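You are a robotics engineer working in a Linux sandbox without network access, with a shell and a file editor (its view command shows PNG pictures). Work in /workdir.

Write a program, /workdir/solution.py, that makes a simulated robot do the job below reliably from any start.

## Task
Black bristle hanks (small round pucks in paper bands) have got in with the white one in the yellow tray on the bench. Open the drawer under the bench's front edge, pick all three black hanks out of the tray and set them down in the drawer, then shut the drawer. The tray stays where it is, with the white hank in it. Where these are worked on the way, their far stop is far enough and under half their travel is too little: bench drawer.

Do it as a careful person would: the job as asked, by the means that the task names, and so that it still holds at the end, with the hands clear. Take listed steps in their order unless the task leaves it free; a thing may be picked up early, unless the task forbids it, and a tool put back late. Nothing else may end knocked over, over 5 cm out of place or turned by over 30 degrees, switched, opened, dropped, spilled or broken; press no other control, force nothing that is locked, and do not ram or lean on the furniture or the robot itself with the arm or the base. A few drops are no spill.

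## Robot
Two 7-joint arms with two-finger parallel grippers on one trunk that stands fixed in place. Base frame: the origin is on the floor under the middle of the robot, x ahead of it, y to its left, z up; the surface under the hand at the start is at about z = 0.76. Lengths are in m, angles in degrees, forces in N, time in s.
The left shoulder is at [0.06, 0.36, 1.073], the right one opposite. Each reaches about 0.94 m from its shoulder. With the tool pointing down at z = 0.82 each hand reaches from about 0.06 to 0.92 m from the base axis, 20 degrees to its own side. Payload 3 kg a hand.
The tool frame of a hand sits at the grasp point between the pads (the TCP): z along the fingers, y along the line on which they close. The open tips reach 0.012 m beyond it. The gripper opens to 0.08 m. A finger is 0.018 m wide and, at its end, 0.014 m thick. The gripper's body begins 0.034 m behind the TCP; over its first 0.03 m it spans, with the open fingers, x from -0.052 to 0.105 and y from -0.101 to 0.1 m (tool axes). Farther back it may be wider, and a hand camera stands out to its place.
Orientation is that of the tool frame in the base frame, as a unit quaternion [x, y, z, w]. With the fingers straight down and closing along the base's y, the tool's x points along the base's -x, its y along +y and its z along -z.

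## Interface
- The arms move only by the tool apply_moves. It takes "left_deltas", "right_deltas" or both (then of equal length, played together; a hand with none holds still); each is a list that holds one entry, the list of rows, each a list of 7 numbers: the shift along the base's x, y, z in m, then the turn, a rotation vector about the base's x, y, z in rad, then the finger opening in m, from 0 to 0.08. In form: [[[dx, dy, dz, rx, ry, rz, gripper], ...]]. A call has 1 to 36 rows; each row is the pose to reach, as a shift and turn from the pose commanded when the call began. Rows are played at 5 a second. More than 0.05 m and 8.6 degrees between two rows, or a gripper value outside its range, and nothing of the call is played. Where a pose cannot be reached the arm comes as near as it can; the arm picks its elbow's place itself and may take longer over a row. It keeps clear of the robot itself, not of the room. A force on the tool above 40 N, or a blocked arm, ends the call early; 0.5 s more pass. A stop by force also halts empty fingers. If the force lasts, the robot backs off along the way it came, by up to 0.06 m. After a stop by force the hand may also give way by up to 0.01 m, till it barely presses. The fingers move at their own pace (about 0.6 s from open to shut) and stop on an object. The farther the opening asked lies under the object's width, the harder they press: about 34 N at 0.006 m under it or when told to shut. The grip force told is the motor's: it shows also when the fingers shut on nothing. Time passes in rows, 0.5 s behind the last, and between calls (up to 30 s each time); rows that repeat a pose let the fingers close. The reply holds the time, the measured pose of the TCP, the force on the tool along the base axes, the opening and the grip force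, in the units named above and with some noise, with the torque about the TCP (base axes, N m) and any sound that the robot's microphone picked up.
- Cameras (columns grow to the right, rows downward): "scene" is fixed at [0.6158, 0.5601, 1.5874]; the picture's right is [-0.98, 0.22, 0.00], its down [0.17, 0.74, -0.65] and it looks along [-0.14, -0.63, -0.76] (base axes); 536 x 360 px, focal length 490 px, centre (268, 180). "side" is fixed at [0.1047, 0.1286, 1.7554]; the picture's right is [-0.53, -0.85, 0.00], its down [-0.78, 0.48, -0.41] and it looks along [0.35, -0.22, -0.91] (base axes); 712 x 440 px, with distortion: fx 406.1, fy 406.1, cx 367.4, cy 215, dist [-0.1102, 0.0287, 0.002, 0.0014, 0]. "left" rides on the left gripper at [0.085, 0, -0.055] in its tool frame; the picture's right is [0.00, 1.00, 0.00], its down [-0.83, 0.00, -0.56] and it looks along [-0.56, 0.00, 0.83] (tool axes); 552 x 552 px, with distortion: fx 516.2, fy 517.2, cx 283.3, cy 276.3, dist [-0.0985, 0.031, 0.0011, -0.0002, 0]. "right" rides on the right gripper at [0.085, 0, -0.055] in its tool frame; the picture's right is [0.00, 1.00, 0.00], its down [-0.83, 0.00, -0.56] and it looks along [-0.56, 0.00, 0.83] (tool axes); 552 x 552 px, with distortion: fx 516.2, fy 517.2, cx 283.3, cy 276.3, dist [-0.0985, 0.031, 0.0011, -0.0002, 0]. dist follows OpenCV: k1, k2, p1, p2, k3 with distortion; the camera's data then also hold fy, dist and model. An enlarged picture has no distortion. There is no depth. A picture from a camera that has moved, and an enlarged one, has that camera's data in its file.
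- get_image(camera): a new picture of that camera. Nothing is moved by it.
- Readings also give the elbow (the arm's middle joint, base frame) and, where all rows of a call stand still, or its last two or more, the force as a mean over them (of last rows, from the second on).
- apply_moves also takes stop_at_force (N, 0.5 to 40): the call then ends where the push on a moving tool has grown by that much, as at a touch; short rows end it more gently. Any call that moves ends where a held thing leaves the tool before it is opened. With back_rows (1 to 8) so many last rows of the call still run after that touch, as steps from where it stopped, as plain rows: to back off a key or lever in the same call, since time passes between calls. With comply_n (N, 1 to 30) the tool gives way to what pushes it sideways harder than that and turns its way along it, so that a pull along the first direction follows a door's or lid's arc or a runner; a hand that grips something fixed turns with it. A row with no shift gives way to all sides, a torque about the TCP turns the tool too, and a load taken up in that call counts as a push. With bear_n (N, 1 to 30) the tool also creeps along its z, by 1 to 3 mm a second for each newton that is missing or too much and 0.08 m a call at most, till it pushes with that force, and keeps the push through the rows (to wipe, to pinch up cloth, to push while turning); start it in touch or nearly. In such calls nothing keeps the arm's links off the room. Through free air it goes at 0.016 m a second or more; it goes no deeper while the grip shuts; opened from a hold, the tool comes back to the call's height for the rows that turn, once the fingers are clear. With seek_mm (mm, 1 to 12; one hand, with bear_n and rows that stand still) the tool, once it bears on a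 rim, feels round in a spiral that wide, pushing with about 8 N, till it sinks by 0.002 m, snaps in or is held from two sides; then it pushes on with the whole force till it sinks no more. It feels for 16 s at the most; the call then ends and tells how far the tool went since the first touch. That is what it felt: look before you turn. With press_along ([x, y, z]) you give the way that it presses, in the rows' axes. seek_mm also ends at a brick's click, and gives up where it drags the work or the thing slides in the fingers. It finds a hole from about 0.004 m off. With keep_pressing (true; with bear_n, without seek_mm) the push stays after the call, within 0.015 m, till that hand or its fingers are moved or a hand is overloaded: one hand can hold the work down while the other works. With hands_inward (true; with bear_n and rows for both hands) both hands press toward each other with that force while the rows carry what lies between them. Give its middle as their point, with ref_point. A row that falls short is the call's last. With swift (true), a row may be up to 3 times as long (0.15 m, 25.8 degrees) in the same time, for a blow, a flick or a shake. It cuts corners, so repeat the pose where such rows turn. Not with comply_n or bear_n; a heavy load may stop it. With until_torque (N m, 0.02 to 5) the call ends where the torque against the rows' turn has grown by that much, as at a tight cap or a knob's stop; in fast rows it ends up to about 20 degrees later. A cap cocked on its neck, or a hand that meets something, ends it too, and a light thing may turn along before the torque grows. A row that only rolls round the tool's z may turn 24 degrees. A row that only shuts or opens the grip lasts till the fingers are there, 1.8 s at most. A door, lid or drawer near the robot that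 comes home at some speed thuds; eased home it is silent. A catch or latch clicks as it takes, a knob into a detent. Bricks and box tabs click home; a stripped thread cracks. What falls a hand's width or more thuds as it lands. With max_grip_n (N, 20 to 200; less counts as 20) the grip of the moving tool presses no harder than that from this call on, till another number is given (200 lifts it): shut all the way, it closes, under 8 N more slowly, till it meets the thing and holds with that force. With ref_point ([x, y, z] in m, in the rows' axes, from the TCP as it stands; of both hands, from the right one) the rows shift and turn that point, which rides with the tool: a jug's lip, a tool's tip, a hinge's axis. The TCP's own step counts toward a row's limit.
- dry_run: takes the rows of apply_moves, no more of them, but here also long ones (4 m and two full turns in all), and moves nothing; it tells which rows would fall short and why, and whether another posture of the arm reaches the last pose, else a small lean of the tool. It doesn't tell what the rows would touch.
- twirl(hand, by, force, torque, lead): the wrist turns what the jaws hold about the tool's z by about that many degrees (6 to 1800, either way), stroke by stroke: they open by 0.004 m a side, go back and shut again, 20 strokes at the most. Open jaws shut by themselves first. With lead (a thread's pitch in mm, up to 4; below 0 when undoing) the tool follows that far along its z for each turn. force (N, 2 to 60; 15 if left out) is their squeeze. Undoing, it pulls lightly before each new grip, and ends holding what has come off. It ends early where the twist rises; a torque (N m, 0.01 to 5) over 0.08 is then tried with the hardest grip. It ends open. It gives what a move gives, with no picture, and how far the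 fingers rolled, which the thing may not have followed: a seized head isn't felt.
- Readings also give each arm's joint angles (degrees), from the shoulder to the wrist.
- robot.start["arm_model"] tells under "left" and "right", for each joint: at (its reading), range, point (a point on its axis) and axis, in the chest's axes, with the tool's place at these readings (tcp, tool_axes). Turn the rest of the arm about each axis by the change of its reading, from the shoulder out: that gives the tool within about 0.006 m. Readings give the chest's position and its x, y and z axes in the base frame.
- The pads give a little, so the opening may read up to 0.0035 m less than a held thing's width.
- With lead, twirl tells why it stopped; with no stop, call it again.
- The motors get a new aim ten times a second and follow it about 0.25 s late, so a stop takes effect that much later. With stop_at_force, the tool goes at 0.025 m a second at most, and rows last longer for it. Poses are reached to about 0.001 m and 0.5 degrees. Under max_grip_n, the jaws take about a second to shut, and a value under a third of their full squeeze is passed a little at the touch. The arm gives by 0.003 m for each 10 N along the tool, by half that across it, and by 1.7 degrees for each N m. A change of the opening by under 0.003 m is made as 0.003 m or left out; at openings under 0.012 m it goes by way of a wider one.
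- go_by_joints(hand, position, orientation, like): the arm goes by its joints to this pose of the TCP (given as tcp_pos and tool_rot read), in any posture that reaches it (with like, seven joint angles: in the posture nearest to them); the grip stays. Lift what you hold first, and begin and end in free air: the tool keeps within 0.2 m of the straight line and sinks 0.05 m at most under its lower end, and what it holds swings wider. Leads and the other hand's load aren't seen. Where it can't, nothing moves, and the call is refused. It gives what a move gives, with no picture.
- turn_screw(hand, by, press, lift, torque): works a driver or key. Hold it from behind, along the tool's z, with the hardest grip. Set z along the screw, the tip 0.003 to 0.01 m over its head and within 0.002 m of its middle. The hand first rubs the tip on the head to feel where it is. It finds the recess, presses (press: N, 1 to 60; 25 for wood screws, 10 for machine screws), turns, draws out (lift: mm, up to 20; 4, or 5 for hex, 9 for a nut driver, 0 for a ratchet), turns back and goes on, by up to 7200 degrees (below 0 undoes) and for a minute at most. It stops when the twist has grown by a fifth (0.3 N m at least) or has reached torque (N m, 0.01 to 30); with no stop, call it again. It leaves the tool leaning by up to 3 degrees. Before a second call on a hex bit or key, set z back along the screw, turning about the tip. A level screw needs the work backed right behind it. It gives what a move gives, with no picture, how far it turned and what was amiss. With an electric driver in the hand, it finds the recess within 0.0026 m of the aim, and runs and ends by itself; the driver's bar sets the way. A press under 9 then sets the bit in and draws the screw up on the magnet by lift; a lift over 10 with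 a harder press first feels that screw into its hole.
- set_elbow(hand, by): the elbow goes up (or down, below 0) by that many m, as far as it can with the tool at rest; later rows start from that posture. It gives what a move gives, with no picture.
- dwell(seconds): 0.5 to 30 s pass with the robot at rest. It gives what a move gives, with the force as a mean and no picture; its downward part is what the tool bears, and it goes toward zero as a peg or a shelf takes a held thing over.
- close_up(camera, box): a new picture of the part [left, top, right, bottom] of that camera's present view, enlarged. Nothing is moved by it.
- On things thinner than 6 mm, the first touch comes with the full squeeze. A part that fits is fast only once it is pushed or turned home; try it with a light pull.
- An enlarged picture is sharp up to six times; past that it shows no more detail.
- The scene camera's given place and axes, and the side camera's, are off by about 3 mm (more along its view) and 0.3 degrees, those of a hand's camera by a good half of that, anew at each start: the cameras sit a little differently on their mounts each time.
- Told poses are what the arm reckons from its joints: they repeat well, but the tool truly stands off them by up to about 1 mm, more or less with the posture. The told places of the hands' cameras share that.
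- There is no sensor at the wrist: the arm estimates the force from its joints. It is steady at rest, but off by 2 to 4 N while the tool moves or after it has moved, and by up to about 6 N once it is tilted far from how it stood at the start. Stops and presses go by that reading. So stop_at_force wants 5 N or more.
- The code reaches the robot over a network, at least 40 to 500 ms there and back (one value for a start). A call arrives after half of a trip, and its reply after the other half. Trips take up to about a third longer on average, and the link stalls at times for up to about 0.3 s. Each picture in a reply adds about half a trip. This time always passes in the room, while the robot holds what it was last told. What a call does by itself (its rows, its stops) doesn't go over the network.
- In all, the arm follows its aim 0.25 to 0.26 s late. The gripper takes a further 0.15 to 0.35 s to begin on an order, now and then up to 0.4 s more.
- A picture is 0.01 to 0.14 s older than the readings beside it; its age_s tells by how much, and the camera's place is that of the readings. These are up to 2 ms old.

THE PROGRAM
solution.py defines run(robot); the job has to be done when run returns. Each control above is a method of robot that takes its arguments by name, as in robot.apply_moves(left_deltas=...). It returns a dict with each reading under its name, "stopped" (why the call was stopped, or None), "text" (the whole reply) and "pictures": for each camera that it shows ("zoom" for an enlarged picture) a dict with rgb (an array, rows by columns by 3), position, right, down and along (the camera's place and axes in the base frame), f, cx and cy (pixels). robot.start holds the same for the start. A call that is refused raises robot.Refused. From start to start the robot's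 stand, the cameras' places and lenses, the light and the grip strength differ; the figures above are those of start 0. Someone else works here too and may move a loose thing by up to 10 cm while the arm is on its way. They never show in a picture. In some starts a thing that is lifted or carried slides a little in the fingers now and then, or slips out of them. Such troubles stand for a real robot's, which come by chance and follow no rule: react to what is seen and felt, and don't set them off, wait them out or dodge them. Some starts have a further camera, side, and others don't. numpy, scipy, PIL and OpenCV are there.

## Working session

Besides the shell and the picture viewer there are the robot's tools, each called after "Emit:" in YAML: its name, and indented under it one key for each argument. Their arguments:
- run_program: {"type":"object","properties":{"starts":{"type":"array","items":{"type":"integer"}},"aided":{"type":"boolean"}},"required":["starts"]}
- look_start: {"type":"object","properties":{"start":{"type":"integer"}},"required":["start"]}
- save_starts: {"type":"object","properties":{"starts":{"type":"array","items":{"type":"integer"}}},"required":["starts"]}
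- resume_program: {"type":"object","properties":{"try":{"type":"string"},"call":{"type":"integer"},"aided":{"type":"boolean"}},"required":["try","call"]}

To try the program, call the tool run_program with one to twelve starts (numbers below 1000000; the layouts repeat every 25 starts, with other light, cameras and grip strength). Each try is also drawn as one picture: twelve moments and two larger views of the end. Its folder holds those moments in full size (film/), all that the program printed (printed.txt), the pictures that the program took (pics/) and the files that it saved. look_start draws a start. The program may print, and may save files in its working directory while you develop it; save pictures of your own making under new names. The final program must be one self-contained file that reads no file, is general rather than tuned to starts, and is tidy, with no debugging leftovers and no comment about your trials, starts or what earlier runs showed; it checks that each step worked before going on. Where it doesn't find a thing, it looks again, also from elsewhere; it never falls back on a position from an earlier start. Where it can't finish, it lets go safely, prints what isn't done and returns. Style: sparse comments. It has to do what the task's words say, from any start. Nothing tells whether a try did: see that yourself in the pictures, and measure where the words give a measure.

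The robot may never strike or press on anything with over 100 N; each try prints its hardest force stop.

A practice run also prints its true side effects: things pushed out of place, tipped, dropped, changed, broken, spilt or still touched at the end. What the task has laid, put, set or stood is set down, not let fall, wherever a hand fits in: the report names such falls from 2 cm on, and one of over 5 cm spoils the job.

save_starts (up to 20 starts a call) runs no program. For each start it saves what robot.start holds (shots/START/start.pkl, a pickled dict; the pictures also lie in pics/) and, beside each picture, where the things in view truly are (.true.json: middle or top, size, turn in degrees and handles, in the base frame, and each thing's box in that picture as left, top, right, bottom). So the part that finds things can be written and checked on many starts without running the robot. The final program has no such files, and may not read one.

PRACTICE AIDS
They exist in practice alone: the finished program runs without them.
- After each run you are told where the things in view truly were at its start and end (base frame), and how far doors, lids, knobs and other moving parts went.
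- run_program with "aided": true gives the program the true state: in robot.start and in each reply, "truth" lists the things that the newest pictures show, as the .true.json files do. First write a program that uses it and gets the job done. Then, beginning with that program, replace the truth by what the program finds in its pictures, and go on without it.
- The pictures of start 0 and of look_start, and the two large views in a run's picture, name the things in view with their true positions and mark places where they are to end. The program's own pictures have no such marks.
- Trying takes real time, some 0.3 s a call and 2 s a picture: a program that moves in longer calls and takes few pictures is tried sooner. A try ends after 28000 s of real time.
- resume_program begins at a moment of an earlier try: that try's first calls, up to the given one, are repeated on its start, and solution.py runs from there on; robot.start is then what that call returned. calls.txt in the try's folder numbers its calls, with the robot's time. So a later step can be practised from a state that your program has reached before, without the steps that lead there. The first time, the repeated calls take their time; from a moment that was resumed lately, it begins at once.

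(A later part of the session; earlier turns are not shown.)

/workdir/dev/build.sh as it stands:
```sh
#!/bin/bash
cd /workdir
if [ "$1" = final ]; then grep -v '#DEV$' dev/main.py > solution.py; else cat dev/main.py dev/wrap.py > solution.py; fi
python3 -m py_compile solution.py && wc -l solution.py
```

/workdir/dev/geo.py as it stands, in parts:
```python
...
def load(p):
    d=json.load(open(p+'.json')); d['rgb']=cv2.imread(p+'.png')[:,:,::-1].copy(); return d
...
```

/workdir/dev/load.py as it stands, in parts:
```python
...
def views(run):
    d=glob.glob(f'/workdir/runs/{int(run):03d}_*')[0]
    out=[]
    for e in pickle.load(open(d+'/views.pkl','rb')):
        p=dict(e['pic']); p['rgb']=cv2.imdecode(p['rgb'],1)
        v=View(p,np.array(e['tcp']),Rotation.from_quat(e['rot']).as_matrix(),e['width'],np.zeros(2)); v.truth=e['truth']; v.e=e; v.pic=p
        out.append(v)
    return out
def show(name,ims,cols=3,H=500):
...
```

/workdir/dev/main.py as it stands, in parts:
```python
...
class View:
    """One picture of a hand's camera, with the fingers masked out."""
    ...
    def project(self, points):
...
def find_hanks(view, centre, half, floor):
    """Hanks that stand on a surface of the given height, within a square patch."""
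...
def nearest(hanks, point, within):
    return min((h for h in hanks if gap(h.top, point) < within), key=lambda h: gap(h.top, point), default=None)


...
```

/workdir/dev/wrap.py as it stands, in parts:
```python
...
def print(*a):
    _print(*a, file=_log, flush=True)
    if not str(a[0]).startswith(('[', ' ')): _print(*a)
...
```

```bash
cd /workdir; dev/build.sh final; cat dev/exp_drop.py; cat dev/load.py; cat dev/ev.py; ls runs; ls runs/011*; nproc; free -g
```

```text
862 solution.py

def run(robot):
    job = Job(robot); job.get_ready(); job.open_drawer()
    rng = np.random.default_rng(int(robot.start['right_tcp_pos'][0]*1e4)+int(robot.start['left_tcp_pos'][1]*1e4))
    arm = job.arm
    def truth():
        return [t for t in robot.log[-1]['truth'] if t['name'] == 'black bristle hank']
    known = []
    for k in range(5):
        hanks = job.search()
        known += [np.array(t['centre']) for t in truth()]
        odd = [t for t in truth() if t['tilt'] > 3 or t['centre'][2] > 0.785]
        hanks = [h for h in hanks if all(gap(h.top, t['centre']) > 0.03 for t in odd)] + [Hank(np.array(t['centre']) + 0.028 * UP, 1.0) for t in odd]
        try:
            grasp = job.choose_grasp(hanks)
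            if grasp.arm is not arm: break
            job.pick(grasp, hanks)
        except Trouble as e:
            print('exp', e); break
        level = CARRY_Z - grasp.top[2] + grasp.tcp[2] + (0.015 if odd else 0)
        arm.move(np.append(arm.tcp[:2], level))
        kind = rng.choice(['rim', 'rim', 'rim', 'hank', 'hank', 'edge', 'moving'])
        c = job.tray.centre
        others = [h for h in hanks if gap(h.top, grasp.top) > 0.02 and h.top[2] < 0.795]
        if kind == 'hank':
            o = others[rng.integers(len(others))]; a = rng.uniform(0, 6.28)
            p = o.top[:2] + rng.uniform(0.01, 0.045) * np.array([np.cos(a), np.sin(a)])
            p[0] = min(p[0], c[0] + 0.03)
        elif kind == 'edge':
            p = np.array([c[0] - 0.223 + rng.uniform(-0.025, 0.003), c[1] + rng.uniform(-0.13, 0.03)])
        else:
            p = np.array([c[0] - 0.11 + rng.uniform(-0.024, 0.024), c[1] + rng.uniform(-0.06, 0.06)])
        if kind == 'moving':
            arm.move(np.array([p[0] + 0.085, p[1], level]), exact=False)
            arm.opening = 0.066
            arm.push(arm.tcp + (-0.18, 0, 0))
        else:
            arm.move(np.append(p, level), exact=False)
            arm.set_fingers(0.066)
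        n0 = len(robot.log)
        arm.look_from(c + (-0.22, 0, 0.36), tilt=-12)
        T = truth()
        job.see_drawer()
        T += truth()
        new = [t for t in T if all(np.linalg.norm(t['centre'] - q) > 0.004 for q in known)]
        new = sorted(new, key=lambda t: -t['tilt'] - 100 * (t['centre'][2] - 0.778))
        print('drop', kind, np.round(p - c[:2], 3), [(np.round(t['centre'] - c, 3).tolist(), t['tilt']) for t in new[:1]], 'view', n0)
        known += [np.array(t['centre']) for t in T]
        if new and (new[0]['tilt'] > 3 or new[0]['centre'][2] > 0.785):
            spot = np.array(new[0]['centre']) + np.append(rng.uniform(-0.008, 0.008, 2), 0)
            for yaw in (50, -50, -170):
                yaw *= arm.side
                eye = spot + heading(yaw) @ (-0.08, 0, 0)
                eye[2] = max(spot[2] + 0.19, 0.97)
                arm.look_from(eye, yaw, -6)
                robot.log[-1]['case'] = (n0, new[0], spot)
    print('cam', arm.camera_shift)
    for e in robot.log: e['shift'] = arm.camera_shift; e['tray'] = job.tray.centre; e['drawer'] = (job.drawer.home, job.drawer.yaw, job.drawer.edge, job.drawer.out)
import pickle, glob, sys, os
exec(open('/workdir/dev/main.py').read())
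np.set_printoptions(precision=4,suppress=True,linewidth=220)
def views(run):
    d=glob.glob(f'/workdir/runs/{int(run):03d}_*')[0]
    out=[]
    for e in pickle.load(open(d+'/views.pkl','rb')):
        p=dict(e['pic']); p['rgb']=cv2.imdecode(p['rgb'],1)
        v=View(p,np.array(e['tcp']),Rotation.from_quat(e['rot']).as_matrix(),e['width'],np.zeros(2)); v.truth=e['truth']; v.e=e; v.pic=p
        out.append(v)
    return out
def show(name,ims,cols=3,H=500):
    o=[]
    for im in ims:
        im=np.clip(im,0,255).astype(np.uint8)
        im=cv2.cvtColor(im,cv2.COLOR_GRAY2BGR) if im.ndim==2 else im[:,:,::-1]
        o.append(cv2.resize(np.ascontiguousarray(im),(int(im.shape[1]*H/im.shape[0]),H),interpolation=cv2.INTER_AREA))
    rows=[np.hstack(o[i:i+cols]) for i in range(0,len(o),cols)]; W=max(r.shape[1] for r in rows)
    cv2.imwrite('/workdir/dev/'+name,np.vstack([np.pad(r,((0,0),(0,W-r.shape[1]),(0,0))) for r in rows]))
import sys,glob,re,ast
# compact list of unusual events per run
for d in sorted(glob.glob(f'/workdir/runs/{int(sys.argv[1]):03d}_*'),key=lambda d:int(d.split('start')[1])):
    if len(sys.argv)>2 and d.split('start')[1] not in sys.argv[2:]: continue
    out=[]; first=None
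    for l in open(d+'/log.txt'):
        l=l.rstrip()
        if 'STOP' in l and 'as much as was asked' not in l: out.append(re.sub(r' q=\[[^]]*\]','',l)[:170])
        elif 'STOP' in l and "'stop_at_force': 6" not in l: out.append('stop '+re.sub(r' q=\[[^]]*\]','',l)[:110])
        elif 'heard' in l: out.append(l.split()[0]+l.split('heard')[1])
        elif l.startswith('   grasp'): w=l.split(); out.append(f'G{w[1][0]}{w[2]}/{w[3]}/{w[4]}/{float(w[6])*1000:.1f}')
        elif l.startswith('   set-down'): w=l.split(']')[1].split(); out.append(f'S{w[0]}/{float(w[2])*1000:.0f}')
        elif l.startswith('   touch'): out.append('T%.1f'%(1000*float(l.split('[')[1].strip(']').split()[2])))
        elif l.startswith('   elbow'): out.append('elbow')
        elif l.startswith('      truth'):
            for t in ast.literal_eval(l.strip()[6:]):
                if t[0] in('black','yello') and (t[4] or (t[3]>0.7 and first is not None and not any(f[0]==t[0] and abs(f[1]-t[1])+abs(f[2]-t[2])+abs(f[3]-t[3])<0.0015 for f in first)) or (0.663<t[3]<0.7)): out.append(f'MOVED{t}')
            if first is None: first=ast.literal_eval(l.strip()[6:])
        elif not l.startswith(('[',' ','cpu')): out.append('!!'+l[:60])
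    print(d.split('/')[-1],' | '.join(out))
003_start3
004_start3
005_start3
006_start12
007_start12
008_start0
008_start1
008_start2
008_start3
008_start4
008_start5
009_start10
009_start11
009_start13
009_start14
009_start15
009_start16
009_start2
009_start5
009_start6
009_start7
009_start8
009_start9
010_start17
010_start18
010_start19
010_start20
010_start21
010_start22
010_start23
010_start24
010_start25
010_start26
010_start27
010_start28
011_start30
011_start31
011_start32
011_start33
011_start34
011_start35
011_start36
011_start37
runs/011_start30:
calls.txt
film
film.png
log.txt
pics
printed.txt
solution.py
views.pkl

runs/011_start31:
calls.txt
film
film.png
log.txt
pics
printed.txt
solution.py
views.pkl

runs/011_start32:
calls.txt
film
film.png
log.txt
pics
printed.txt
solution.py
views.pkl

runs/011_start33:
calls.txt
film
film.png
log.txt
pics
printed.txt
solution.py
views.pkl

runs/011_start34:
calls.txt
film
film.png
log.txt
pics
printed.txt
solution.py
views.pkl

runs/011_start35:
calls.txt
film
film.png
log.txt
pics
printed.txt
solution.py
views.pkl

runs/011_start36:
calls.txt
film
film.png
log.txt
pics
printed.txt
solution.py
views.pkl

runs/011_start37:
calls.txt
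film
film.png
log.txt
pics
printed.txt
solution.py
views.pkl
2
               total        used        free      shared  buff/cache   available
Mem:               3           0           3           0           0           3
Swap:              0           0           0
```

Emit:
run_program:
  starts: [100,101,112]

```text
start 100: the program ran to its end; ended at 270 s after 116 calls; force stops 0; side effects: none; picture: runs/012_start100/film.png
truly, at the start (base frame, m): bench drawer middle [0.658, -0.07, 0.669], slid to 0.0 (shut 0.0, open 0.25); black bristle hank middle [0.705, -0.056, 0.778], turned -90.0 degrees; black bristle hank middle [0.705, 0.028, 0.778], turned -90.0 degrees; black bristle hank middle [0.805, -0.056, 0.778], turned -90.0 degrees; paper band middle [0.705, 0.028, 0.778], turned -90.0 degrees; yellow hank tray middle [0.753, -0.014, 0.782], turned -90.0 degrees; paper band middle [0.705, -0.056, 0.778], turned -90.0 degrees; bristle hank middle [0.805, 0.028, 0.778], turned -90.0 degrees; paper band middle [0.805, 0.028, 0.778], turned -90.0 degrees; bristle hank middle [0.85, 0.322, 0.774], turned -20.0 degrees; paper band middle [0.85, 0.322, 0.774], turned -20.0 degrees; black feeder lever middle [0.921, 0.264, 0.831], turned to -0.0 degrees (shut 0.0, open 8.0); paper band middle [0.805, -0.056, 0.778], turned -90.0 degrees; blue rod lock knob middle [0.969, 0.264, 0.996], turned to -0.0 degrees (shut 0.0, open 120.0); bristle hank middle [0.868, 0.385, 0.774], turned -90.0 degrees; paper band middle [0.868, 0.385, 0.774], turned -90.0 degrees
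truly, at the end (base frame, m): bench drawer middle [0.658, -0.07, 0.669], slid to -0.0 (shut 0.0, open 0.25); black bristle hank middle [0.645, -0.144, 0.662], turned -135.0 degrees; black bristle hank middle [0.646, 0.006, 0.662], turned -35.0 degrees; black bristle hank middle [0.715, -0.114, 0.662], turned -35.0 degrees
truly, parts that move: bench drawer slides from 0 (shut) to 250 (open) mm: 0 at the start, 0 to 243.8 on the way, -0 at the end; black feeder lever turns from 0 (shut) to 8 (open) degrees: -0 at the start, -0 to -0 on the way, -0 at the end; blue rod lock knob turns from 0 (shut) to 120 (open) degrees: -0 at the start, -0 to -0 on the way, -0 at the end; taped feeder weight slides from 50 (shut) to 158 (open) mm: 49.4 at the start, 49.4 to 49.4 on the way, 49.4 at the end; picker slide slides from 0 (shut) to 22 (open) mm: -0 at the start, -0 to -0 on the way, -0 at the end; white clamp lever turns from 0 (shut) to 60 (open) degrees: 0 at the start, 0 to 0 on the way, 0 at the end

start 101: the program ran to its end; ended at 273 s after 119 calls; force stops 0; side effects: none; picture: runs/012_start101/film.png
truly, at the start (base frame, m): bench drawer middle [0.658, 0.03, 0.669], slid to 0.0 (shut 0.0, open 0.25); black bristle hank middle [0.705, 0.044, 0.778], turned -90.0 degrees; black bristle hank middle [0.705, 0.128, 0.778], turned -90.0 degrees; black bristle hank middle [0.805, 0.044, 0.778], turned -90.0 degrees; paper band middle [0.705, 0.128, 0.778], turned -90.0 degrees; paper band middle [0.705, 0.044, 0.778], turned -90.0 degrees; yellow hank tray middle [0.753, 0.086, 0.782], turned -90.0 degrees; bristle hank middle [0.805, 0.128, 0.778], turned -90.0 degrees; paper band middle [0.805, 0.128, 0.778], turned -90.0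 degrees
truly, at the end (base frame, m): bench drawer middle [0.658, 0.03, 0.669], slid to -0.0 (shut 0.0, open 0.25); black bristle hank middle [0.643, 0.104, 0.662], turned -130.0 degrees; black bristle hank middle [0.643, -0.045, 0.662], turned -45.0 degrees; black bristle hank middle [0.714, -0.045, 0.662], turned -45.0 degrees
truly, parts that move: bench drawer slides from 0 (shut) to 250 (open) mm: 0 at the start, 0 to 246 on the way, -0 at the end; blue rod lock knob turns from 0 (shut) to 120 (open) degrees: -0 at the start, -0 to -0 on the way, -0 at the end; taped feeder weight slides from 50 (shut) to 158 (open) mm: 49.4 at the start, 49.4 to 49.4 on the way, 49.4 at the end; black feeder lever turns from 0 (shut) to 8 (open) degrees: -0 at the start, -0 to -0 on the way, -0 at the end; picker slide slides from 0 (shut) to 22 (open) mm: -0 at the start, -0 to -0 on the way, -0 at the end; white clamp lever turns from 0 (shut) to 60 (open) degrees: 0 at the start, 0 to 0 on the way, 0 at the end

start 112: the program ran to its end; ended at 318 s after 117 calls; force stops 0; side effects: none; picture: runs/012_start112/film.png
truly, at the start (base frame, m): bench drawer middle [0.708, -0.07, 0.669], slid to 0.0 (shut 0.0, open 0.25); black bristle hank middle [0.755, -0.056, 0.778], turned -90.0 degrees; black bristle hank middle [0.755, 0.028, 0.778], turned -90.0 degrees; black bristle hank middle [0.855, -0.056, 0.778], turned -90.0 degrees; paper band middle [0.755, 0.028, 0.778], turned -90.0 degrees; paper band middle [0.755, -0.056, 0.778], turned -90.0 degrees; yellow hank tray middle [0.803, -0.014, 0.782], turned -90.0 degrees; bristle hank middle [0.855, 0.028, 0.778], turned -90.0 degrees; paper band middle [0.855, 0.028, 0.778],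 turned -90.0 degrees; dotted arm cloth middle [0.91, -0.292, 0.766], its own corners [[0.847, -0.159, 0.763], [0.875, -0.431, 0.763], [0.88, -0.432, 0.769], [0.853, -0.161, 0.769]], 53% lying open; blue rod lock knob middle [1.019, 0.264, 0.996], turned to -0.0 degrees (shut 0.0, open 120.0); taped feeder weight middle [1.045, 0.215, 1.162], slid to 0.0494 (shut 0.05, open 0.158); paper band middle [0.855, -0.056, 0.778], turned -90.0 degrees; black feeder lever middle [0.972, 0.264, 0.831], turned to -0.0 degrees (shut 0.0, open 8.0); bristle hank middle [0.9, 0.322, 0.774], turned -20.0 degrees; paper band middle [0.9, 0.322, 0.774], turned -20.0 degrees
truly, at the end (base frame, m): bench drawer middle [0.708, -0.07, 0.669], slid to -0.0 (shut 0.0, open 0.25); black bristle hank middle [0.661, 0.004, 0.662], turned -135.0 degrees; black bristle hank middle [0.718, -0.161, 0.662], turned -80.0 degrees; black bristle hank middle [0.75, -0.011, 0.662], turned -120.0 degrees
truly, parts that move: bench drawer slides from 0 (shut) to 250 (open) mm: 0 at the start, 0 to 244.2 on the way, -0 at the end; blue rod lock knob turns from 0 (shut) to 120 (open) degrees: -0 at the start, -0 to -0 on the way, -0 at the end; taped feeder weight slides from 50 (shut) to 158 (open) mm: 49.4 at the start, 49.4 to 49.4 on the way, 49.4 at the end; black feeder lever turns from 0 (shut) to 8 (open) degrees: -0 at the start, -0 to -0 on the way, -0 at the end; picker slide slides from 0 (shut) to 22 (open) mm: -0 at the start, -0 to -0 on the way, -0 at the end; white clamp lever turns from 0 (shut) to 60 (open) degrees: 0 at the start, 0 to 0 on the way, 0 at the end
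```

```bash
cd /workdir/dev; cat > load2.py <<'EOF'
exec(open('/workdir/dev/load.py').read())
def folders(run):
    return sorted(glob.glob(f'/workdir/runs/{int(run):03d}_*'),key=lambda d:int(d.split('start')[1]))
def fviews(d):
    out=[]
    for e in pickle.load(open(d+'/views.pkl','rb')):
        p=dict(e['pic']); p['rgb']=cv2.imdecode(p['rgb'],1)
        sh=e.get('shift'); sh=np.zeros(2) if sh is None else sh
        v=View(p,np.array(e['tcp']),Rotation.from_quat(e['rot']).as_matrix(),e['width'],sh); v.truth=e['truth']; v.e=e; v.pic=p
        out.append(v)
    return out
EOF
cat > t2.py <<'EOF'
exec(open('load2.py').read())
for d in folders(11):
    V=fviews(d); print(d[-7:],len(V))
    for i,v in enumerate(V):
        for t in v.truth or []:
            if t['name']=='black bristle hank' and (t.get('tilt',0)>3 or t['centre'][2]>0.785):
                c=np.array(t['centre']); floor=0.764 if c[2]>0.7 else 0.648
                px=v.project(c)
                h=nearest(find_hanks(v,c,0.07,floor),c,0.03)
                print('  ',i,'eye z %.2f'%v.eye[2],c,t['tilt'],px.astype(int),None if h is None else (np.round((h.top-c)*1000,1).tolist(),np.round(h.info,2).tolist()))
EOF
python3 t2.py
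```

```text
start30 38
   11 eye z 1.12 [ 0.751 -0.027  0.791] 40 [201 376] None
   12 eye z 1.10 [ 0.751 -0.027  0.791] 40 [275 713] None
   13 eye z 0.98 [ 0.751 -0.027  0.791] 40 [299 213] None
   14 eye z 0.98 [ 0.751 -0.027  0.791] 40 [288 238] None
   15 eye z 0.98 [ 0.751 -0.027  0.791] 40 [261 220] ([0.1, -0.5, 1.0], [26.48, 48.0, 0.06, 4.48, 0.15, 0.04, -0.57])
   16 eye z 1.09 [ 0.751 -0.027  0.791] 40 [194 253] None
   17 eye z 0.91 [ 0.751 -0.027  0.791] 40 [349 364] None
   18 eye z 1.12 [0.396 0.067 0.662] 180 [ 326 -123] None
   19 eye z 1.10 [0.396 0.067 0.662] 180 [388 229] ([-0.1, -2.5, 14.0], [25.42, 71.0, 0.04, 4.37, 0.16, 0.05, -0.76])
   20 eye z 0.97 [0.396 0.067 0.662] 180 [288 163] ([0.3, -2.2, 14.0], [25.14, 72.0, 0.04, 4.42, 0.16, 0.05, -0.76])
   21 eye z 0.97 [0.396 0.067 0.662] 180 [267 151] ([0.2, -1.7, 14.0], [25.43, 72.0, 0.05, 4.32, 0.16, 0.05, -0.76])
   22 eye z 0.97 [0.396 0.067 0.662] 180 [290 134] ([-0.6, -1.9, 14.0], [25.52, 72.0, 0.05, 4.34, 0.16, 0.04, -0.78])
   23 eye z 1.09 [0.396 0.067 0.662] 180 [ 346 -438] None
   24 eye z 0.92 [0.396 0.067 0.662] 180 [995  62] None
   25 eye z 1.12 [0.396 0.067 0.662] 180 [ 328 -122] None
   26 eye z 1.10 [0.396 0.067 0.662] 180 [387 234] ([0.5, -2.3, 14.0], [25.37, 72.0, 0.04, 4.34, 0.16, 0.05, -0.76])
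   27 eye z 1.09 [0.396 0.067 0.662] 180 [ 347 -431] None
   28 eye z 0.91 [0.396 0.067 0.662] 180 [ 8103 -9999] None
   29 eye z 1.12 [0.396 0.067 0.662] 180 [ 325 -122] None
   30 eye z 1.10 [0.396 0.067 0.662] 180 [388 229] ([0.4, -2.5, 14.0], [25.52, 72.0, 0.04, 4.36, 0.16, 0.05, -0.76])
   31 eye z 1.09 [0.396 0.067 0.662] 180 [ 349 -427] None
   32 eye z 0.90 [0.396 0.067 0.662] 180 [ 9999 -9999] None
   33 eye z 1.12 [0.396 0.067 0.662] 180 [ 328 -125] None
   33 eye z 1.12 [0.563 0.026 0.774] 180 [272 111] ([0.6, -1.8, 18.0], [25.29, 72.0, 0.02, 4.44, 0.15, 0.04, -0.62])
   34 eye z 1.10 [0.396 0.067 0.662] 180 [387 229] ([0.3, -2.4, 14.0], [25.35, 72.0, 0.04, 4.35, 0.16, 0.05, -0.75])
   34 eye z 1.10 [0.563 0.026 0.774] 180 [351 483] ([-2.6, -1.6, 18.0], [24.7, 69.0, 0.02, 4.49, 0.16, 0.05, -0.61])
   35 eye z 0.97 [0.396 0.067 0.662] 180 [ 101 -118] None
   35 eye z 0.97 [0.563 0.026 0.774] 180 [305 220] ([-0.6, -0.3, 18.0], [24.5, 69.0, 0.03, 4.47, 0.15, 0.05, -0.57])
   36 eye z 0.97 [0.396 0.067 0.662] 180 [554  31] None
   36 eye z 0.97 [0.563 0.026 0.774] 180 [276 236] ([-1.1, -2.2, 18.0], [24.6, 69.0, 0.02, 4.46, 0.15, 0.03, -0.64])
   37 eye z 0.97 [0.396 0.067 0.662] 180 [258 368] ([0.5, -2.2, 14.0], [25.02, 69.0, 0.05, 4.31, 0.16, 0.04, -0.73])
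   37 eye z 0.97 [0.563 0.026 0.774] 180 [266 201] ([1.4, -1.6, 18.0], [24.82, 72.0, 0.02, 4.37, 0.15, 0.02, -0.7])
start31 35
   11 eye z 1.12 [ 0.598 -0.01   0.774] 180 [289 168] ([-0.3, -0.5, 18.0], [25.52, 72.0, 0.02, 4.51, 0.02, -0.07, -0.58])
   12 eye z 1.10 [ 0.598 -0.01   0.774] 180 [367 527] ([-0.9, 0.0, 18.0], [24.95, 38.0, 0.02, 4.45, 0.02, -0.06, -0.53])
   13 eye z 0.97 [ 0.598 -0.01   0.774] 180 [283 219] ([-0.7, 1.7, 18.0], [25.11, 72.0, 0.03, 4.51, 0.01, -0.06, -0.57])
   14 eye z 0.97 [ 0.598 -0.01   0.774] 180 [277 223] ([-0.8, -0.6, 18.0], [25.18, 67.0, 0.03, 4.44, 0.02, -0.08, -0.57])
   15 eye z 0.97 [ 0.598 -0.01   0.774] 180 [278 218] ([2.1, 0.1, 18.0], [25.06, 70.0, 0.02, 4.4, 0.01, -0.09, -0.68])
   16 eye z 1.09 [ 0.598 -0.01   0.774] 180 [290   5] ([-1.0, 0.3, 18.0], [25.14, 37.0, 0.02, 4.39, 0.02, -0.07, -0.39])
   17 eye z 0.92 [ 0.598 -0.01   0.774] 180 [641 197] None
   18 eye z 1.12 [ 0.598 -0.01   0.774] 180 [286 166] ([-0.6, -0.5, 18.0], [25.47, 67.0, 0.02, 4.55, 0.02, -0.07, -0.58])
   19 eye z 1.10 [ 0.598 -0.01   0.774] 180 [367 525] ([-0.6, 0.0, 18.0], [25.12, 38.0, 0.02, 4.47, 0.02, -0.06, -0.53])
   20 eye z 1.09 [ 0.598 -0.01   0.774] 180 [290   6] ([-1.1, 0.3, 18.0], [25.09, 37.0, 0.02, 4.45, 0.02, -0.07, -0.4])
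   21 eye z 0.91 [ 0.598 -0.01   0.774] 180 [ 186 -194] None
   22 eye z 1.12 [0.721 0.018 0.778] 180 [325 331] ([1.0, 0.1, 14.0], [25.04, 67.0, 0.04, 4.47, 0.03, -0.06, -0.67])
   22 eye z 1.12 [ 0.598 -0.01   0.774] 180 [288 165] ([-0.4, -0.6, 18.0], [25.59, 68.0, 0.02, 4.45, 0.02, -0.07, -0.59])
   23 eye z 1.10 [0.721 0.018 0.778] 180 [393 663] None
   23 eye z 1.10 [ 0.598 -0.01   0.774] 180 [364 525] ([-0.6, -0.2, 18.0], [24.97, 37.0, 0.02, 4.43, 0.02, -0.06, -0.53])
   24 eye z 0.97 [0.721 0.018 0.778] 180 [280 216] ([0.9, 0.5, 14.0], [25.47, 72.0, 0.05, 4.55, 0.02, -0.06, -0.66])
   24 eye z 0.97 [ 0.598 -0.01   0.774] 180 [-25  68] None
   25 eye z 0.97 [0.721 0.018 0.778] 180 [288 224] ([0.9, 0.4, 14.0], [25.61, 72.0, 0.05, 4.46, 0.02, -0.07, -0.69])
   25 eye z 0.97 [ 0.598 -0.01   0.774] 180 [517 -58] None
   26 eye z 0.97 [0.721 0.018 0.778] 180 [276 232] ([1.1, 0.6, 14.0], [25.53, 72.0, 0.06, 4.48, 0.02, -0.08, -0.72])
   26 eye z 0.97 [ 0.598 -0.01   0.774] 180 [371 435] ([3.3, 0.6, 18.0], [24.71, 69.0, 0.03, 4.41, 0.01, -0.1, -0.83])
   27 eye z 1.09 [0.721 0.018 0.778] 180 [328 206] ([0.3, 0.1, 14.0], [25.13, 70.0, 0.04, 4.55, 0.02, -0.05, -0.68])
   27 eye z 1.09 [ 0.598 -0.01   0.774] 180 [287   5] ([-1.2, -0.0, 18.0], [25.15, 36.0, 0.02, 4.52, 0.02, -0.07, -0.39])
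   28 eye z 0.89 [0.721 0.018 0.778] 180 [ 143 -414] None
   28 eye z 0.89 [ 0.598 -0.01   0.774] 180 [-9999 -9999] None
   29 eye z 1.12 [0.715 0.021 0.778] 180 [328 325] ([0.5, -0.1, 14.0], [24.96, 70.0, 0.04, 4.49, 0.02, -0.06, -0.69])
   29 eye z 1.12 [ 0.598 -0.01   0.774] 180 [288 166] ([-0.5, -0.3, 18.0], [25.4, 69.0, 0.02, 4.47, 0.02, -0.07, -0.59])
   29 eye z 1.12 [ 0.801 -0.069  0.791] 90 [211 429] None
   30 eye z 1.10 [0.715 0.021 0.778] 180 [404 658] None
   30 eye z 1.10 [ 0.598 -0.01   0.774] 180 [369 526] ([-1.2, -0.2, 18.0], [24.95, 37.0, 0.03, 4.46, 0.02, -0.06, -0.53])
   30 eye z 1.10 [ 0.801 -0.069  0.791] 90 [288 760] None
   31 eye z 0.97 [0.715 0.021 0.778] 180 [278 224] ([0.6, 0.3, 14.0], [25.44, 72.0, 0.05, 4.58, 0.02, -0.06, -0.65])
   31 eye z 0.97 [ 0.598 -0.01   0.774] 180 [-13  96] None
   31 eye z 0.97 [ 0.801 -0.069  0.791] 90 [296 468] None
   32 eye z 0.97 [0.715 0.021 0.778] 180 [286 221] ([0.9, 0.2, 14.0], [25.5, 69.0, 0.06, 4.47, 0.02, -0.07, -0.71])
   32 eye z 0.97 [ 0.598 -0.01   0.774] 180 [499 -57] None
   32 eye z 0.97 [ 0.801 -0.069  0.791] 90 [-41 201] None
   33 eye z 0.97 [0.715 0.021 0.778] 180 [282 231] ([0.6, 0.2, 14.0], [25.49, 72.0, 0.06, 4.42, 0.02, -0.08, -0.73])
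   33 eye z 0.97 [ 0.598 -0.01   0.774] 180 [381 426] ([3.2, 0.9, 18.0], [24.69, 69.0, 0.03, 4.35, 0.01, -0.1, -0.83])
   33 eye z 0.97 [ 0.801 -0.069  0.791] 90 [523 -54] None
   34 eye z 1.09 [0.715 0.021 0.778] 180 [337 197] ([-0.1, -0.0, 14.0], [25.05, 69.0, 0.04, 4.47, 0.02, -0.06, -0.7])
   34 eye z 1.09 [ 0.598 -0.01   0.774] 180 [292   4] None
   34 eye z 1.09 [ 0.801 -0.069  0.791] 90 [209 311] None
start32 32
   12 eye z 1.12 [0.497 0.016 0.662] 180 [198  21] ([-1.7, -0.9, 14.0], [25.57, 48.0, 0.05, 4.16, 0.12, 0.01, -0.98])
   13 eye z 1.10 [0.497 0.016 0.662] 180 [269 349] ([-0.1, -1.3, 14.0], [25.71, 72.0, 0.06, 4.02, 0.11, 0.0, -0.7])
   14 eye z 0.97 [0.497 0.016 0.662] 180 [283 169] ([-1.0, -1.0, 14.0], [25.59, 67.0, 0.06, 4.06, 0.12, -0.0, -0.76])
   15 eye z 0.97 [0.497 0.016 0.662] 180 [301 148] ([-0.8, -0.5, 14.0], [25.59, 71.0, 0.06, 4.08, 0.11, -0.0, -0.71])
   16 eye z 0.97 [0.497 0.016 0.662] 180 [268 139] ([0.3, -1.4, 14.0], [25.77, 53.0, 0.05, 4.19, 0.11, -0.0, -1.01])
   17 eye z 1.09 [0.497 0.016 0.662] 180 [ 183 -170] None
   18 eye z 0.93 [0.497 0.016 0.662] 180 [ 602 -114] None
   19 eye z 1.12 [0.714 0.088 0.778] 180 [286 326] ([0.1, -1.2, 14.0], [25.23, 72.0, 0.05, 4.5, 0.13, 0.03, -0.7])
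   19 eye z 1.12 [0.497 0.016 0.662] 180 [197  21] ([-1.4, -0.7, 14.0], [25.51, 49.0, 0.05, 4.23, 0.11, 0.01, -0.97])
   20 eye z 1.10 [0.714 0.088 0.778] 180 [361 662] None
   20 eye z 1.10 [0.497 0.016 0.662] 180 [269 349] ([-0.1, -1.0, 14.0], [25.72, 72.0, 0.05, 4.16, 0.12, 0.01, -0.71])
   21 eye z 0.97 [0.714 0.088 0.778] 180 [275 226] ([0.1, -1.4, 14.0], [25.49, 72.0, 0.06, 4.36, 0.12, 0.0, -0.76])
   21 eye z 0.97 [0.497 0.016 0.662] 180 [ 539 -265] None
   22 eye z 0.97 [0.714 0.088 0.778] 180 [285 232] ([0.1, -1.0, 14.0], [25.38, 72.0, 0.05, 4.44, 0.12, 0.01, -0.66])
   22 eye z 0.97 [0.497 0.016 0.662] 180 [-94  13] None
   23 eye z 0.97 [0.714 0.088 0.778] 180 [289 222] ([0.4, -0.8, 14.0], [25.53, 71.0, 0.06, 4.28, 0.12, -0.01, -0.74])
   23 eye z 0.97 [0.497 0.016 0.662] 180 [327 429] None
   24 eye z 1.09 [0.714 0.088 0.778] 180 [289 200] ([-0.9, -1.3, 14.0], [25.37, 72.0, 0.05, 4.38, 0.13, 0.03, -0.71])
   24 eye z 1.09 [0.497 0.016 0.662] 180 [ 181 -174] None
   25 eye z 0.89 [0.714 0.088 0.778] 180 [  46 -211] None
   25 eye z 0.89 [0.497 0.016 0.662] 180 [-4928 -4345] None
   26 eye z 1.12 [0.714 0.088 0.778] 180 [287 326] ([-0.1, -1.4, 14.0], [25.19, 72.0, 0.05, 4.46, 0.13, 0.03, -0.74])
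   26 eye z 1.12 [0.497 0.016 0.662] 180 [196  22] ([-1.9, -0.9, 14.0], [25.62, 49.0, 0.05, 4.2, 0.11, 0.01, -0.97])
   26 eye z 1.12 [0.622 0.083 0.787] 90 [280 209] None
   27 eye z 1.10 [0.714 0.088 0.778] 180 [360 660] None
   27 eye z 1.10 [0.497 0.016 0.662] 180 [269 347] ([0.1, -1.3, 14.0], [25.88, 71.0, 0.05, 4.08, 0.13, 0.0, -0.71])
   27 eye z 1.10 [0.622 0.083 0.787] 90 [360 570] None
   28 eye z 0.98 [0.714 0.088 0.778] 180 [158 352] ([0.8, -1.2, 14.0], [25.1, 69.0, 0.06, 4.34, 0.12, 0.01, -0.78])
   28 eye z 0.98 [0.497 0.016 0.662] 180 [397 -88] None
   28 eye z 0.98 [0.622 0.083 0.787] 90 [300 238] None
   29 eye z 0.98 [0.714 0.088 0.778] 180 [445 316] ([0.9, -0.7, 14.0], [25.16, 72.0, 0.05, 4.46, 0.13, 0.04, -0.67])
   29 eye z 0.98 [0.497 0.016 0.662] 180 [51 90] ([-1.4, -0.2, 14.0], [25.25, 43.0, 0.05, 4.17, 0.11, 0.01, -0.94])
   29 eye z 0.98 [0.622 0.083 0.787] 90 [285 209] None
   30 eye z 0.98 [0.714 0.088 0.778] 180 [294 -24] None
   30 eye z 0.98 [0.497 0.016 0.662] 180 [332 332] None
   30 eye z 0.98 [0.622 0.083 0.787] 90 [263 232] None
   31 eye z 1.09 [0.714 0.088 0.778] 180 [288 200] ([-0.6, -0.9, 14.0], [25.27, 70.0, 0.05, 4.46, 0.13, 0.03, -0.74])
   31 eye z 1.09 [0.497 0.016 0.662] 180 [ 178 -172] None
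   31 eye z 1.09 [0.622 0.083 0.787] 90 [281  58] None
start33 28
   11 eye z 1.12 [0.577 0.047 0.774] 180 [296 136] ([-0.3, -0.7, 18.0], [25.09, 71.0, 0.07, 4.36, 0.23, 0.16, -0.68])
   12 eye z 1.10 [0.577 0.047 0.774] 180 [375 502] ([-1.5, -0.8, 18.0], [25.0, 69.0, 0.08, 4.24, 0.23, 0.16, -0.71])
   13 eye z 0.97 [0.577 0.047 0.774] 180 [272 205] ([-0.6, 1.1, 18.0], [24.86, 72.0, 0.07, 4.38, 0.23, 0.17, -0.68])
   14 eye z 0.97 [0.577 0.047 0.774] 180 [293 214] ([-0.5, -1.0, 18.0], [24.94, 71.0, 0.08, 4.27, 0.23, 0.15, -0.69])
   15 eye z 0.97 [0.577 0.047 0.774] 180 [273 233] ([2.5, 0.4, 18.0], [25.0, 71.0, 0.07, 4.28, 0.23, 0.14, -0.79])
   16 eye z 1.09 [0.577 0.047 0.774] 180 [295 -34] None
   17 eye z 0.92 [0.577 0.047 0.774] 180 [-126  123] None
   18 eye z 1.12 [0.577 0.047 0.774] 180 [298 136] ([-0.6, -0.6, 18.0], [25.07, 68.0, 0.07, 4.29, 0.22, 0.16, -0.68])
   19 eye z 1.10 [0.577 0.047 0.774] 180 [373 502] ([-1.4, -0.9, 18.0], [24.98, 68.0, 0.08, 4.28, 0.24, 0.16, -0.71])
   20 eye z 1.09 [0.577 0.047 0.774] 180 [299 -35] None
   21 eye z 0.90 [0.577 0.047 0.774] 180 [2368 -520] None
   22 eye z 1.12 [0.577 0.047 0.774] 180 [299 137] ([-0.5, -0.6, 18.0], [25.12, 70.0, 0.07, 4.36, 0.23, 0.16, -0.68])
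   22 eye z 1.12 [0.764 0.023 0.778] 180 [265 383] ([0.2, -0.8, 14.0], [25.16, 72.0, 0.05, 4.43, 0.23, 0.17, -0.7])
   23 eye z 1.10 [0.577 0.047 0.774] 180 [375 500] ([-1.6, -0.9, 18.0], [24.95, 68.0, 0.07, 4.36, 0.23, 0.16, -0.7])
   23 eye z 1.10 [0.764 0.023 0.778] 180 [335 707] None
   24 eye z 0.97 [0.577 0.047 0.774] 180 [-113 -171] None
   24 eye z 0.97 [0.764 0.023 0.778] 180 [279 238] ([-0.0, 0.3, 14.0], [25.47, 72.0, 0.05, 4.43, 0.23, 0.17, -0.68])
   25 eye z 0.97 [0.577 0.047 0.774] 180 [ -76 -222] None
   25 eye z 0.97 [0.764 0.023 0.778] 180 [281 241] ([-0.0, 0.2, 14.0], [25.48, 72.0, 0.05, 4.34, 0.23, 0.17, -0.68])
   26 eye z 0.97 [0.577 0.047 0.774] 180 [ -17 -291] None
   26 eye z 0.97 [0.764 0.023 0.778] 180 [281 241] ([-0.1, 0.1, 14.0], [25.54, 72.0, 0.05, 4.33, 0.23, 0.17, -0.69])
   27 eye z 1.09 [0.577 0.047 0.774] 180 [299 -35] None
   27 eye z 1.09 [0.764 0.023 0.778] 180 [261 261] ([0.1, -0.9, 14.0], [25.14, 72.0, 0.05, 4.4, 0.23, 0.17, -0.69])
start34 25
   15 eye z 1.12 [0.723 0.025 0.806] 0 [339 357] ([16.5, 2.8, -14.0], [27.18, 70.0, 0.06, 4.32, 0.25, 0.16, -0.74])
   16 eye z 1.10 [0.723 0.025 0.806] 0 [417 705] None
   17 eye z 0.99 [0.723 0.025 0.806] 0 [291 243] ([8.1, -10.5, -14.0], [28.51, 72.0, 0.05, 4.44, 0.25, 0.16, -0.68])
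   18 eye z 0.99 [0.723 0.025 0.806] 0 [268 231] ([8.0, 10.1, -14.0], [28.73, 71.0, 0.06, 4.41, 0.25, 0.15, -0.75])
   19 eye z 1.00 [0.723 0.025 0.806] 0 [291 209] ([-13.6, 2.2, -14.0], [28.76, 72.0, 0.06, 4.35, 0.25, 0.15, -0.78])
   20 eye z 1.09 [0.723 0.025 0.806] 0 [348 232] ([16.0, 3.3, -14.0], [27.45, 69.0, 0.06, 4.41, 0.25, 0.16, -0.74])
   21 eye z 0.93 [0.723 0.025 0.806] 0 [310 644] None
   22 eye z 1.12 [0.723 0.025 0.806] 0 [339 356] ([16.5, 3.1, -14.0], [27.06, 67.0, 0.06, 4.43, 0.25, 0.15, -0.78])
   23 eye z 1.10 [0.723 0.025 0.806] 0 [416 700] None
   24 eye z 1.09 [0.723 0.025 0.806] 0 [345 234] ([16.2, 3.4, -14.0], [27.37, 69.0, 0.06, 4.39, 0.25, 0.16, -0.78])
start35 26
   12 eye z 1.12 [0.668 0.044 0.813] 17 [223 290] None
   13 eye z 1.10 [0.668 0.044 0.813] 17 [307 653] None
   14 eye z 1.00 [0.668 0.044 0.813] 17 [267 240] None
   15 eye z 1.00 [0.668 0.044 0.813] 17 [297 240] ([13.8, -18.3, -21.0], [25.49, 41.0, 0.03, 4.57, 0.14, 0.13, -0.54])
   16 eye z 1.00 [0.668 0.044 0.813] 17 [284 208] ([-11.7, -4.6, -21.0], [30.95, 46.0, 0.03, 4.53, 0.14, 0.13, -0.57])
   17 eye z 1.09 [0.668 0.044 0.813] 17 [209 151] None
   18 eye z 0.89 [0.668 0.044 0.813] 17 [-689 -241] None
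   19 eye z 1.12 [0.669 0.044 0.813] 17 [222 292] None
   19 eye z 1.12 [0.697 0.11  0.778] 180 [319 307] ([-0.8, -2.7, 14.0], [24.84, 71.0, 0.05, 4.42, 0.14, 0.15, -0.8])
   20 eye z 1.10 [0.669 0.044 0.813] 17 [310 656] None
   20 eye z 1.10 [0.697 0.11  0.778] 180 [393 644] None
   21 eye z 0.97 [0.669 0.044 0.813] 17 [201  75] None
   21 eye z 0.97 [0.697 0.11  0.778] 180 [278 241] ([0.1, -2.0, 14.0], [25.18, 71.0, 0.04, 4.41, 0.14, 0.13, -0.8])
   22 eye z 0.97 [0.669 0.044 0.813] 17 [127 344] None
   22 eye z 0.97 [0.697 0.11  0.778] 180 [297 227] ([-0.1, -1.7, 14.0], [25.21, 68.0, 0.05, 4.47, 0.14, 0.14, -0.75])
   23 eye z 0.97 [0.669 0.044 0.813] 17 [433 343] ([-15.5, -17.7, -21.0], [29.41, 37.0, 0.03, 4.62, 0.13, 0.13, -0.34])
   23 eye z 0.97 [0.697 0.11  0.778] 180 [272 211] ([-0.1, -1.4, 14.0], [25.36, 72.0, 0.05, 4.41, 0.13, 0.12, -0.68])
   24 eye z 1.09 [0.669 0.044 0.813] 17 [214 155] None
   24 eye z 1.09 [0.697 0.11  0.778] 180 [325 177] ([-0.7, -2.2, 14.0], [24.9, 67.0, 0.05, 4.32, 0.14, 0.15, -0.8])
   25 eye z 0.93 [0.669 0.044 0.813] 17 [230 262] None
   25 eye z 0.93 [0.697 0.11  0.778] 180 [473 229] ([0.7, -1.4, 14.0], [25.3, 53.0, 0.07, 4.3, 0.13, 0.12, -0.62])
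start36 18
   11 eye z 1.12 [0.736 0.043 0.778] 180 [292 353] ([-4.9, -1.9, 14.0], [24.49, 71.0, 0.04, 4.53, 0.17, 0.14, -0.54])
   12 eye z 1.10 [0.736 0.043 0.778] 180 [364 683] None
   13 eye z 0.97 [0.736 0.043 0.778] 180 [294 238] ([-3.4, 0.4, 14.0], [24.66, 72.0, 0.04, 4.59, 0.15, 0.12, -0.5])
   14 eye z 0.97 [0.736 0.043 0.778] 180 [269 232] ([-2.1, -4.0, 14.0], [24.56, 72.0, 0.05, 4.48, 0.15, 0.11, -0.67])
   15 eye z 0.97 [0.736 0.043 0.778] 180 [284 212] ([2.4, -0.6, 14.0], [24.98, 68.0, 0.04, 4.45, 0.15, 0.09, -0.73])
   16 eye z 1.09 [0.736 0.043 0.778] 180 [294 230] ([-4.4, -2.3, 14.0], [24.5, 70.0, 0.04, 4.53, 0.16, 0.14, -0.55])
   17 eye z 0.92 [0.736 0.043 0.778] 180 [303 457] ([-2.7, -5.3, 14.0], [24.54, 70.0, 0.04, 4.47, 0.15, 0.1, -0.6])
start37 25
   11 eye z 1.12 [ 0.504 -0.092  0.675] 90 [185 -40] None
   12 eye z 1.10 [ 0.504 -0.092  0.675] 90 [261 300] None
   13 eye z 0.97 [ 0.504 -0.092  0.675] 90 [279 161] None
   14 eye z 0.97 [ 0.504 -0.092  0.675] 90 [286 154] None
   15 eye z 0.97 [ 0.504 -0.092  0.675] 90 [278 148] None
   16 eye z 1.09 [ 0.504 -0.092  0.675] 90 [ 154 -269] None
   17 eye z 0.90 [ 0.504 -0.092  0.675] 90 [-776 -788] None
   18 eye z 1.12 [ 0.504 -0.092  0.675] 90 [186 -37] None
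   19 eye z 1.10 [ 0.504 -0.092  0.675] 90 [264 299] None
   20 eye z 1.09 [ 0.504 -0.092  0.675] 90 [ 155 -272] None
   21 eye z 0.90 [ 0.504 -0.092  0.675] 90 [-9999 -9999] None
   22 eye z 1.12 [ 0.504 -0.092  0.675] 90 [187 -41] None
   23 eye z 1.10 [ 0.504 -0.092  0.675] 90 [260 301] None
   24 eye z 1.09 [ 0.504 -0.092  0.675] 90 [ 155 -269] None
```

```bash
cd /workdir/dev; cat > t3.py <<'EOF'
exec(open('load2.py').read())
ims=[]
for s,idx in ((30,(11,13,14,15)),(32,(26,28,29,30)),(34,(15,17,18,19)),(35,(12,14,15,16)),(37,(12,13,14,15))):
    V=fviews(f'/workdir/runs/011_start{s}')
    for i in idx:
        v=V[i]; c=np.array(V[idx[1]].e['case'][1]['centre']); px=v.project(c).astype(int)
        r=130
        im=np.pad(v.rgb,((r,r),(r,r),(0,0)))[px[1]:px[1]+2*r,px[0]:px[0]+2*r]
        ims.append(im)
    print(V[idx[1]].e['case'][1])
show('m.png',ims,4,300)
EOF
python3 t3.py
```

```text
{'name': 'black bristle hank', 'centre': [0.751, -0.027, 0.791], 'size': [0.052, 0.051, 0.028], 'yaw': -102.0, 'tilt': 40, 'foot_top_z': [0.764, 0.818]}
{'name': 'black bristle hank', 'centre': [0.622, 0.083, 0.787], 'size': [0.052, 0.051, 0.028], 'yaw': -90.0, 'tilt': 90, 'foot_top_z': [0.761, 0.812]}
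{'name': 'black bristle hank', 'centre': [0.723, 0.025, 0.806], 'size': [0.052, 0.051, 0.028], 'yaw': -92.0, 'tilt': 0, 'foot_top_z': [0.792, 0.82]}
{'name': 'black bristle hank', 'centre': [0.668, 0.044, 0.813], 'size': [0.052, 0.051, 0.028], 'yaw': -90.0, 'tilt': 17, 'foot_top_z': [0.792, 0.834]}
{'name': 'black bristle hank', 'centre': [0.504, -0.092, 0.675], 'size': [0.052, 0.051, 0.028], 'yaw': -89.0, 'tilt': 90, 'foot_top_z': [0.649, 0.7]}
```

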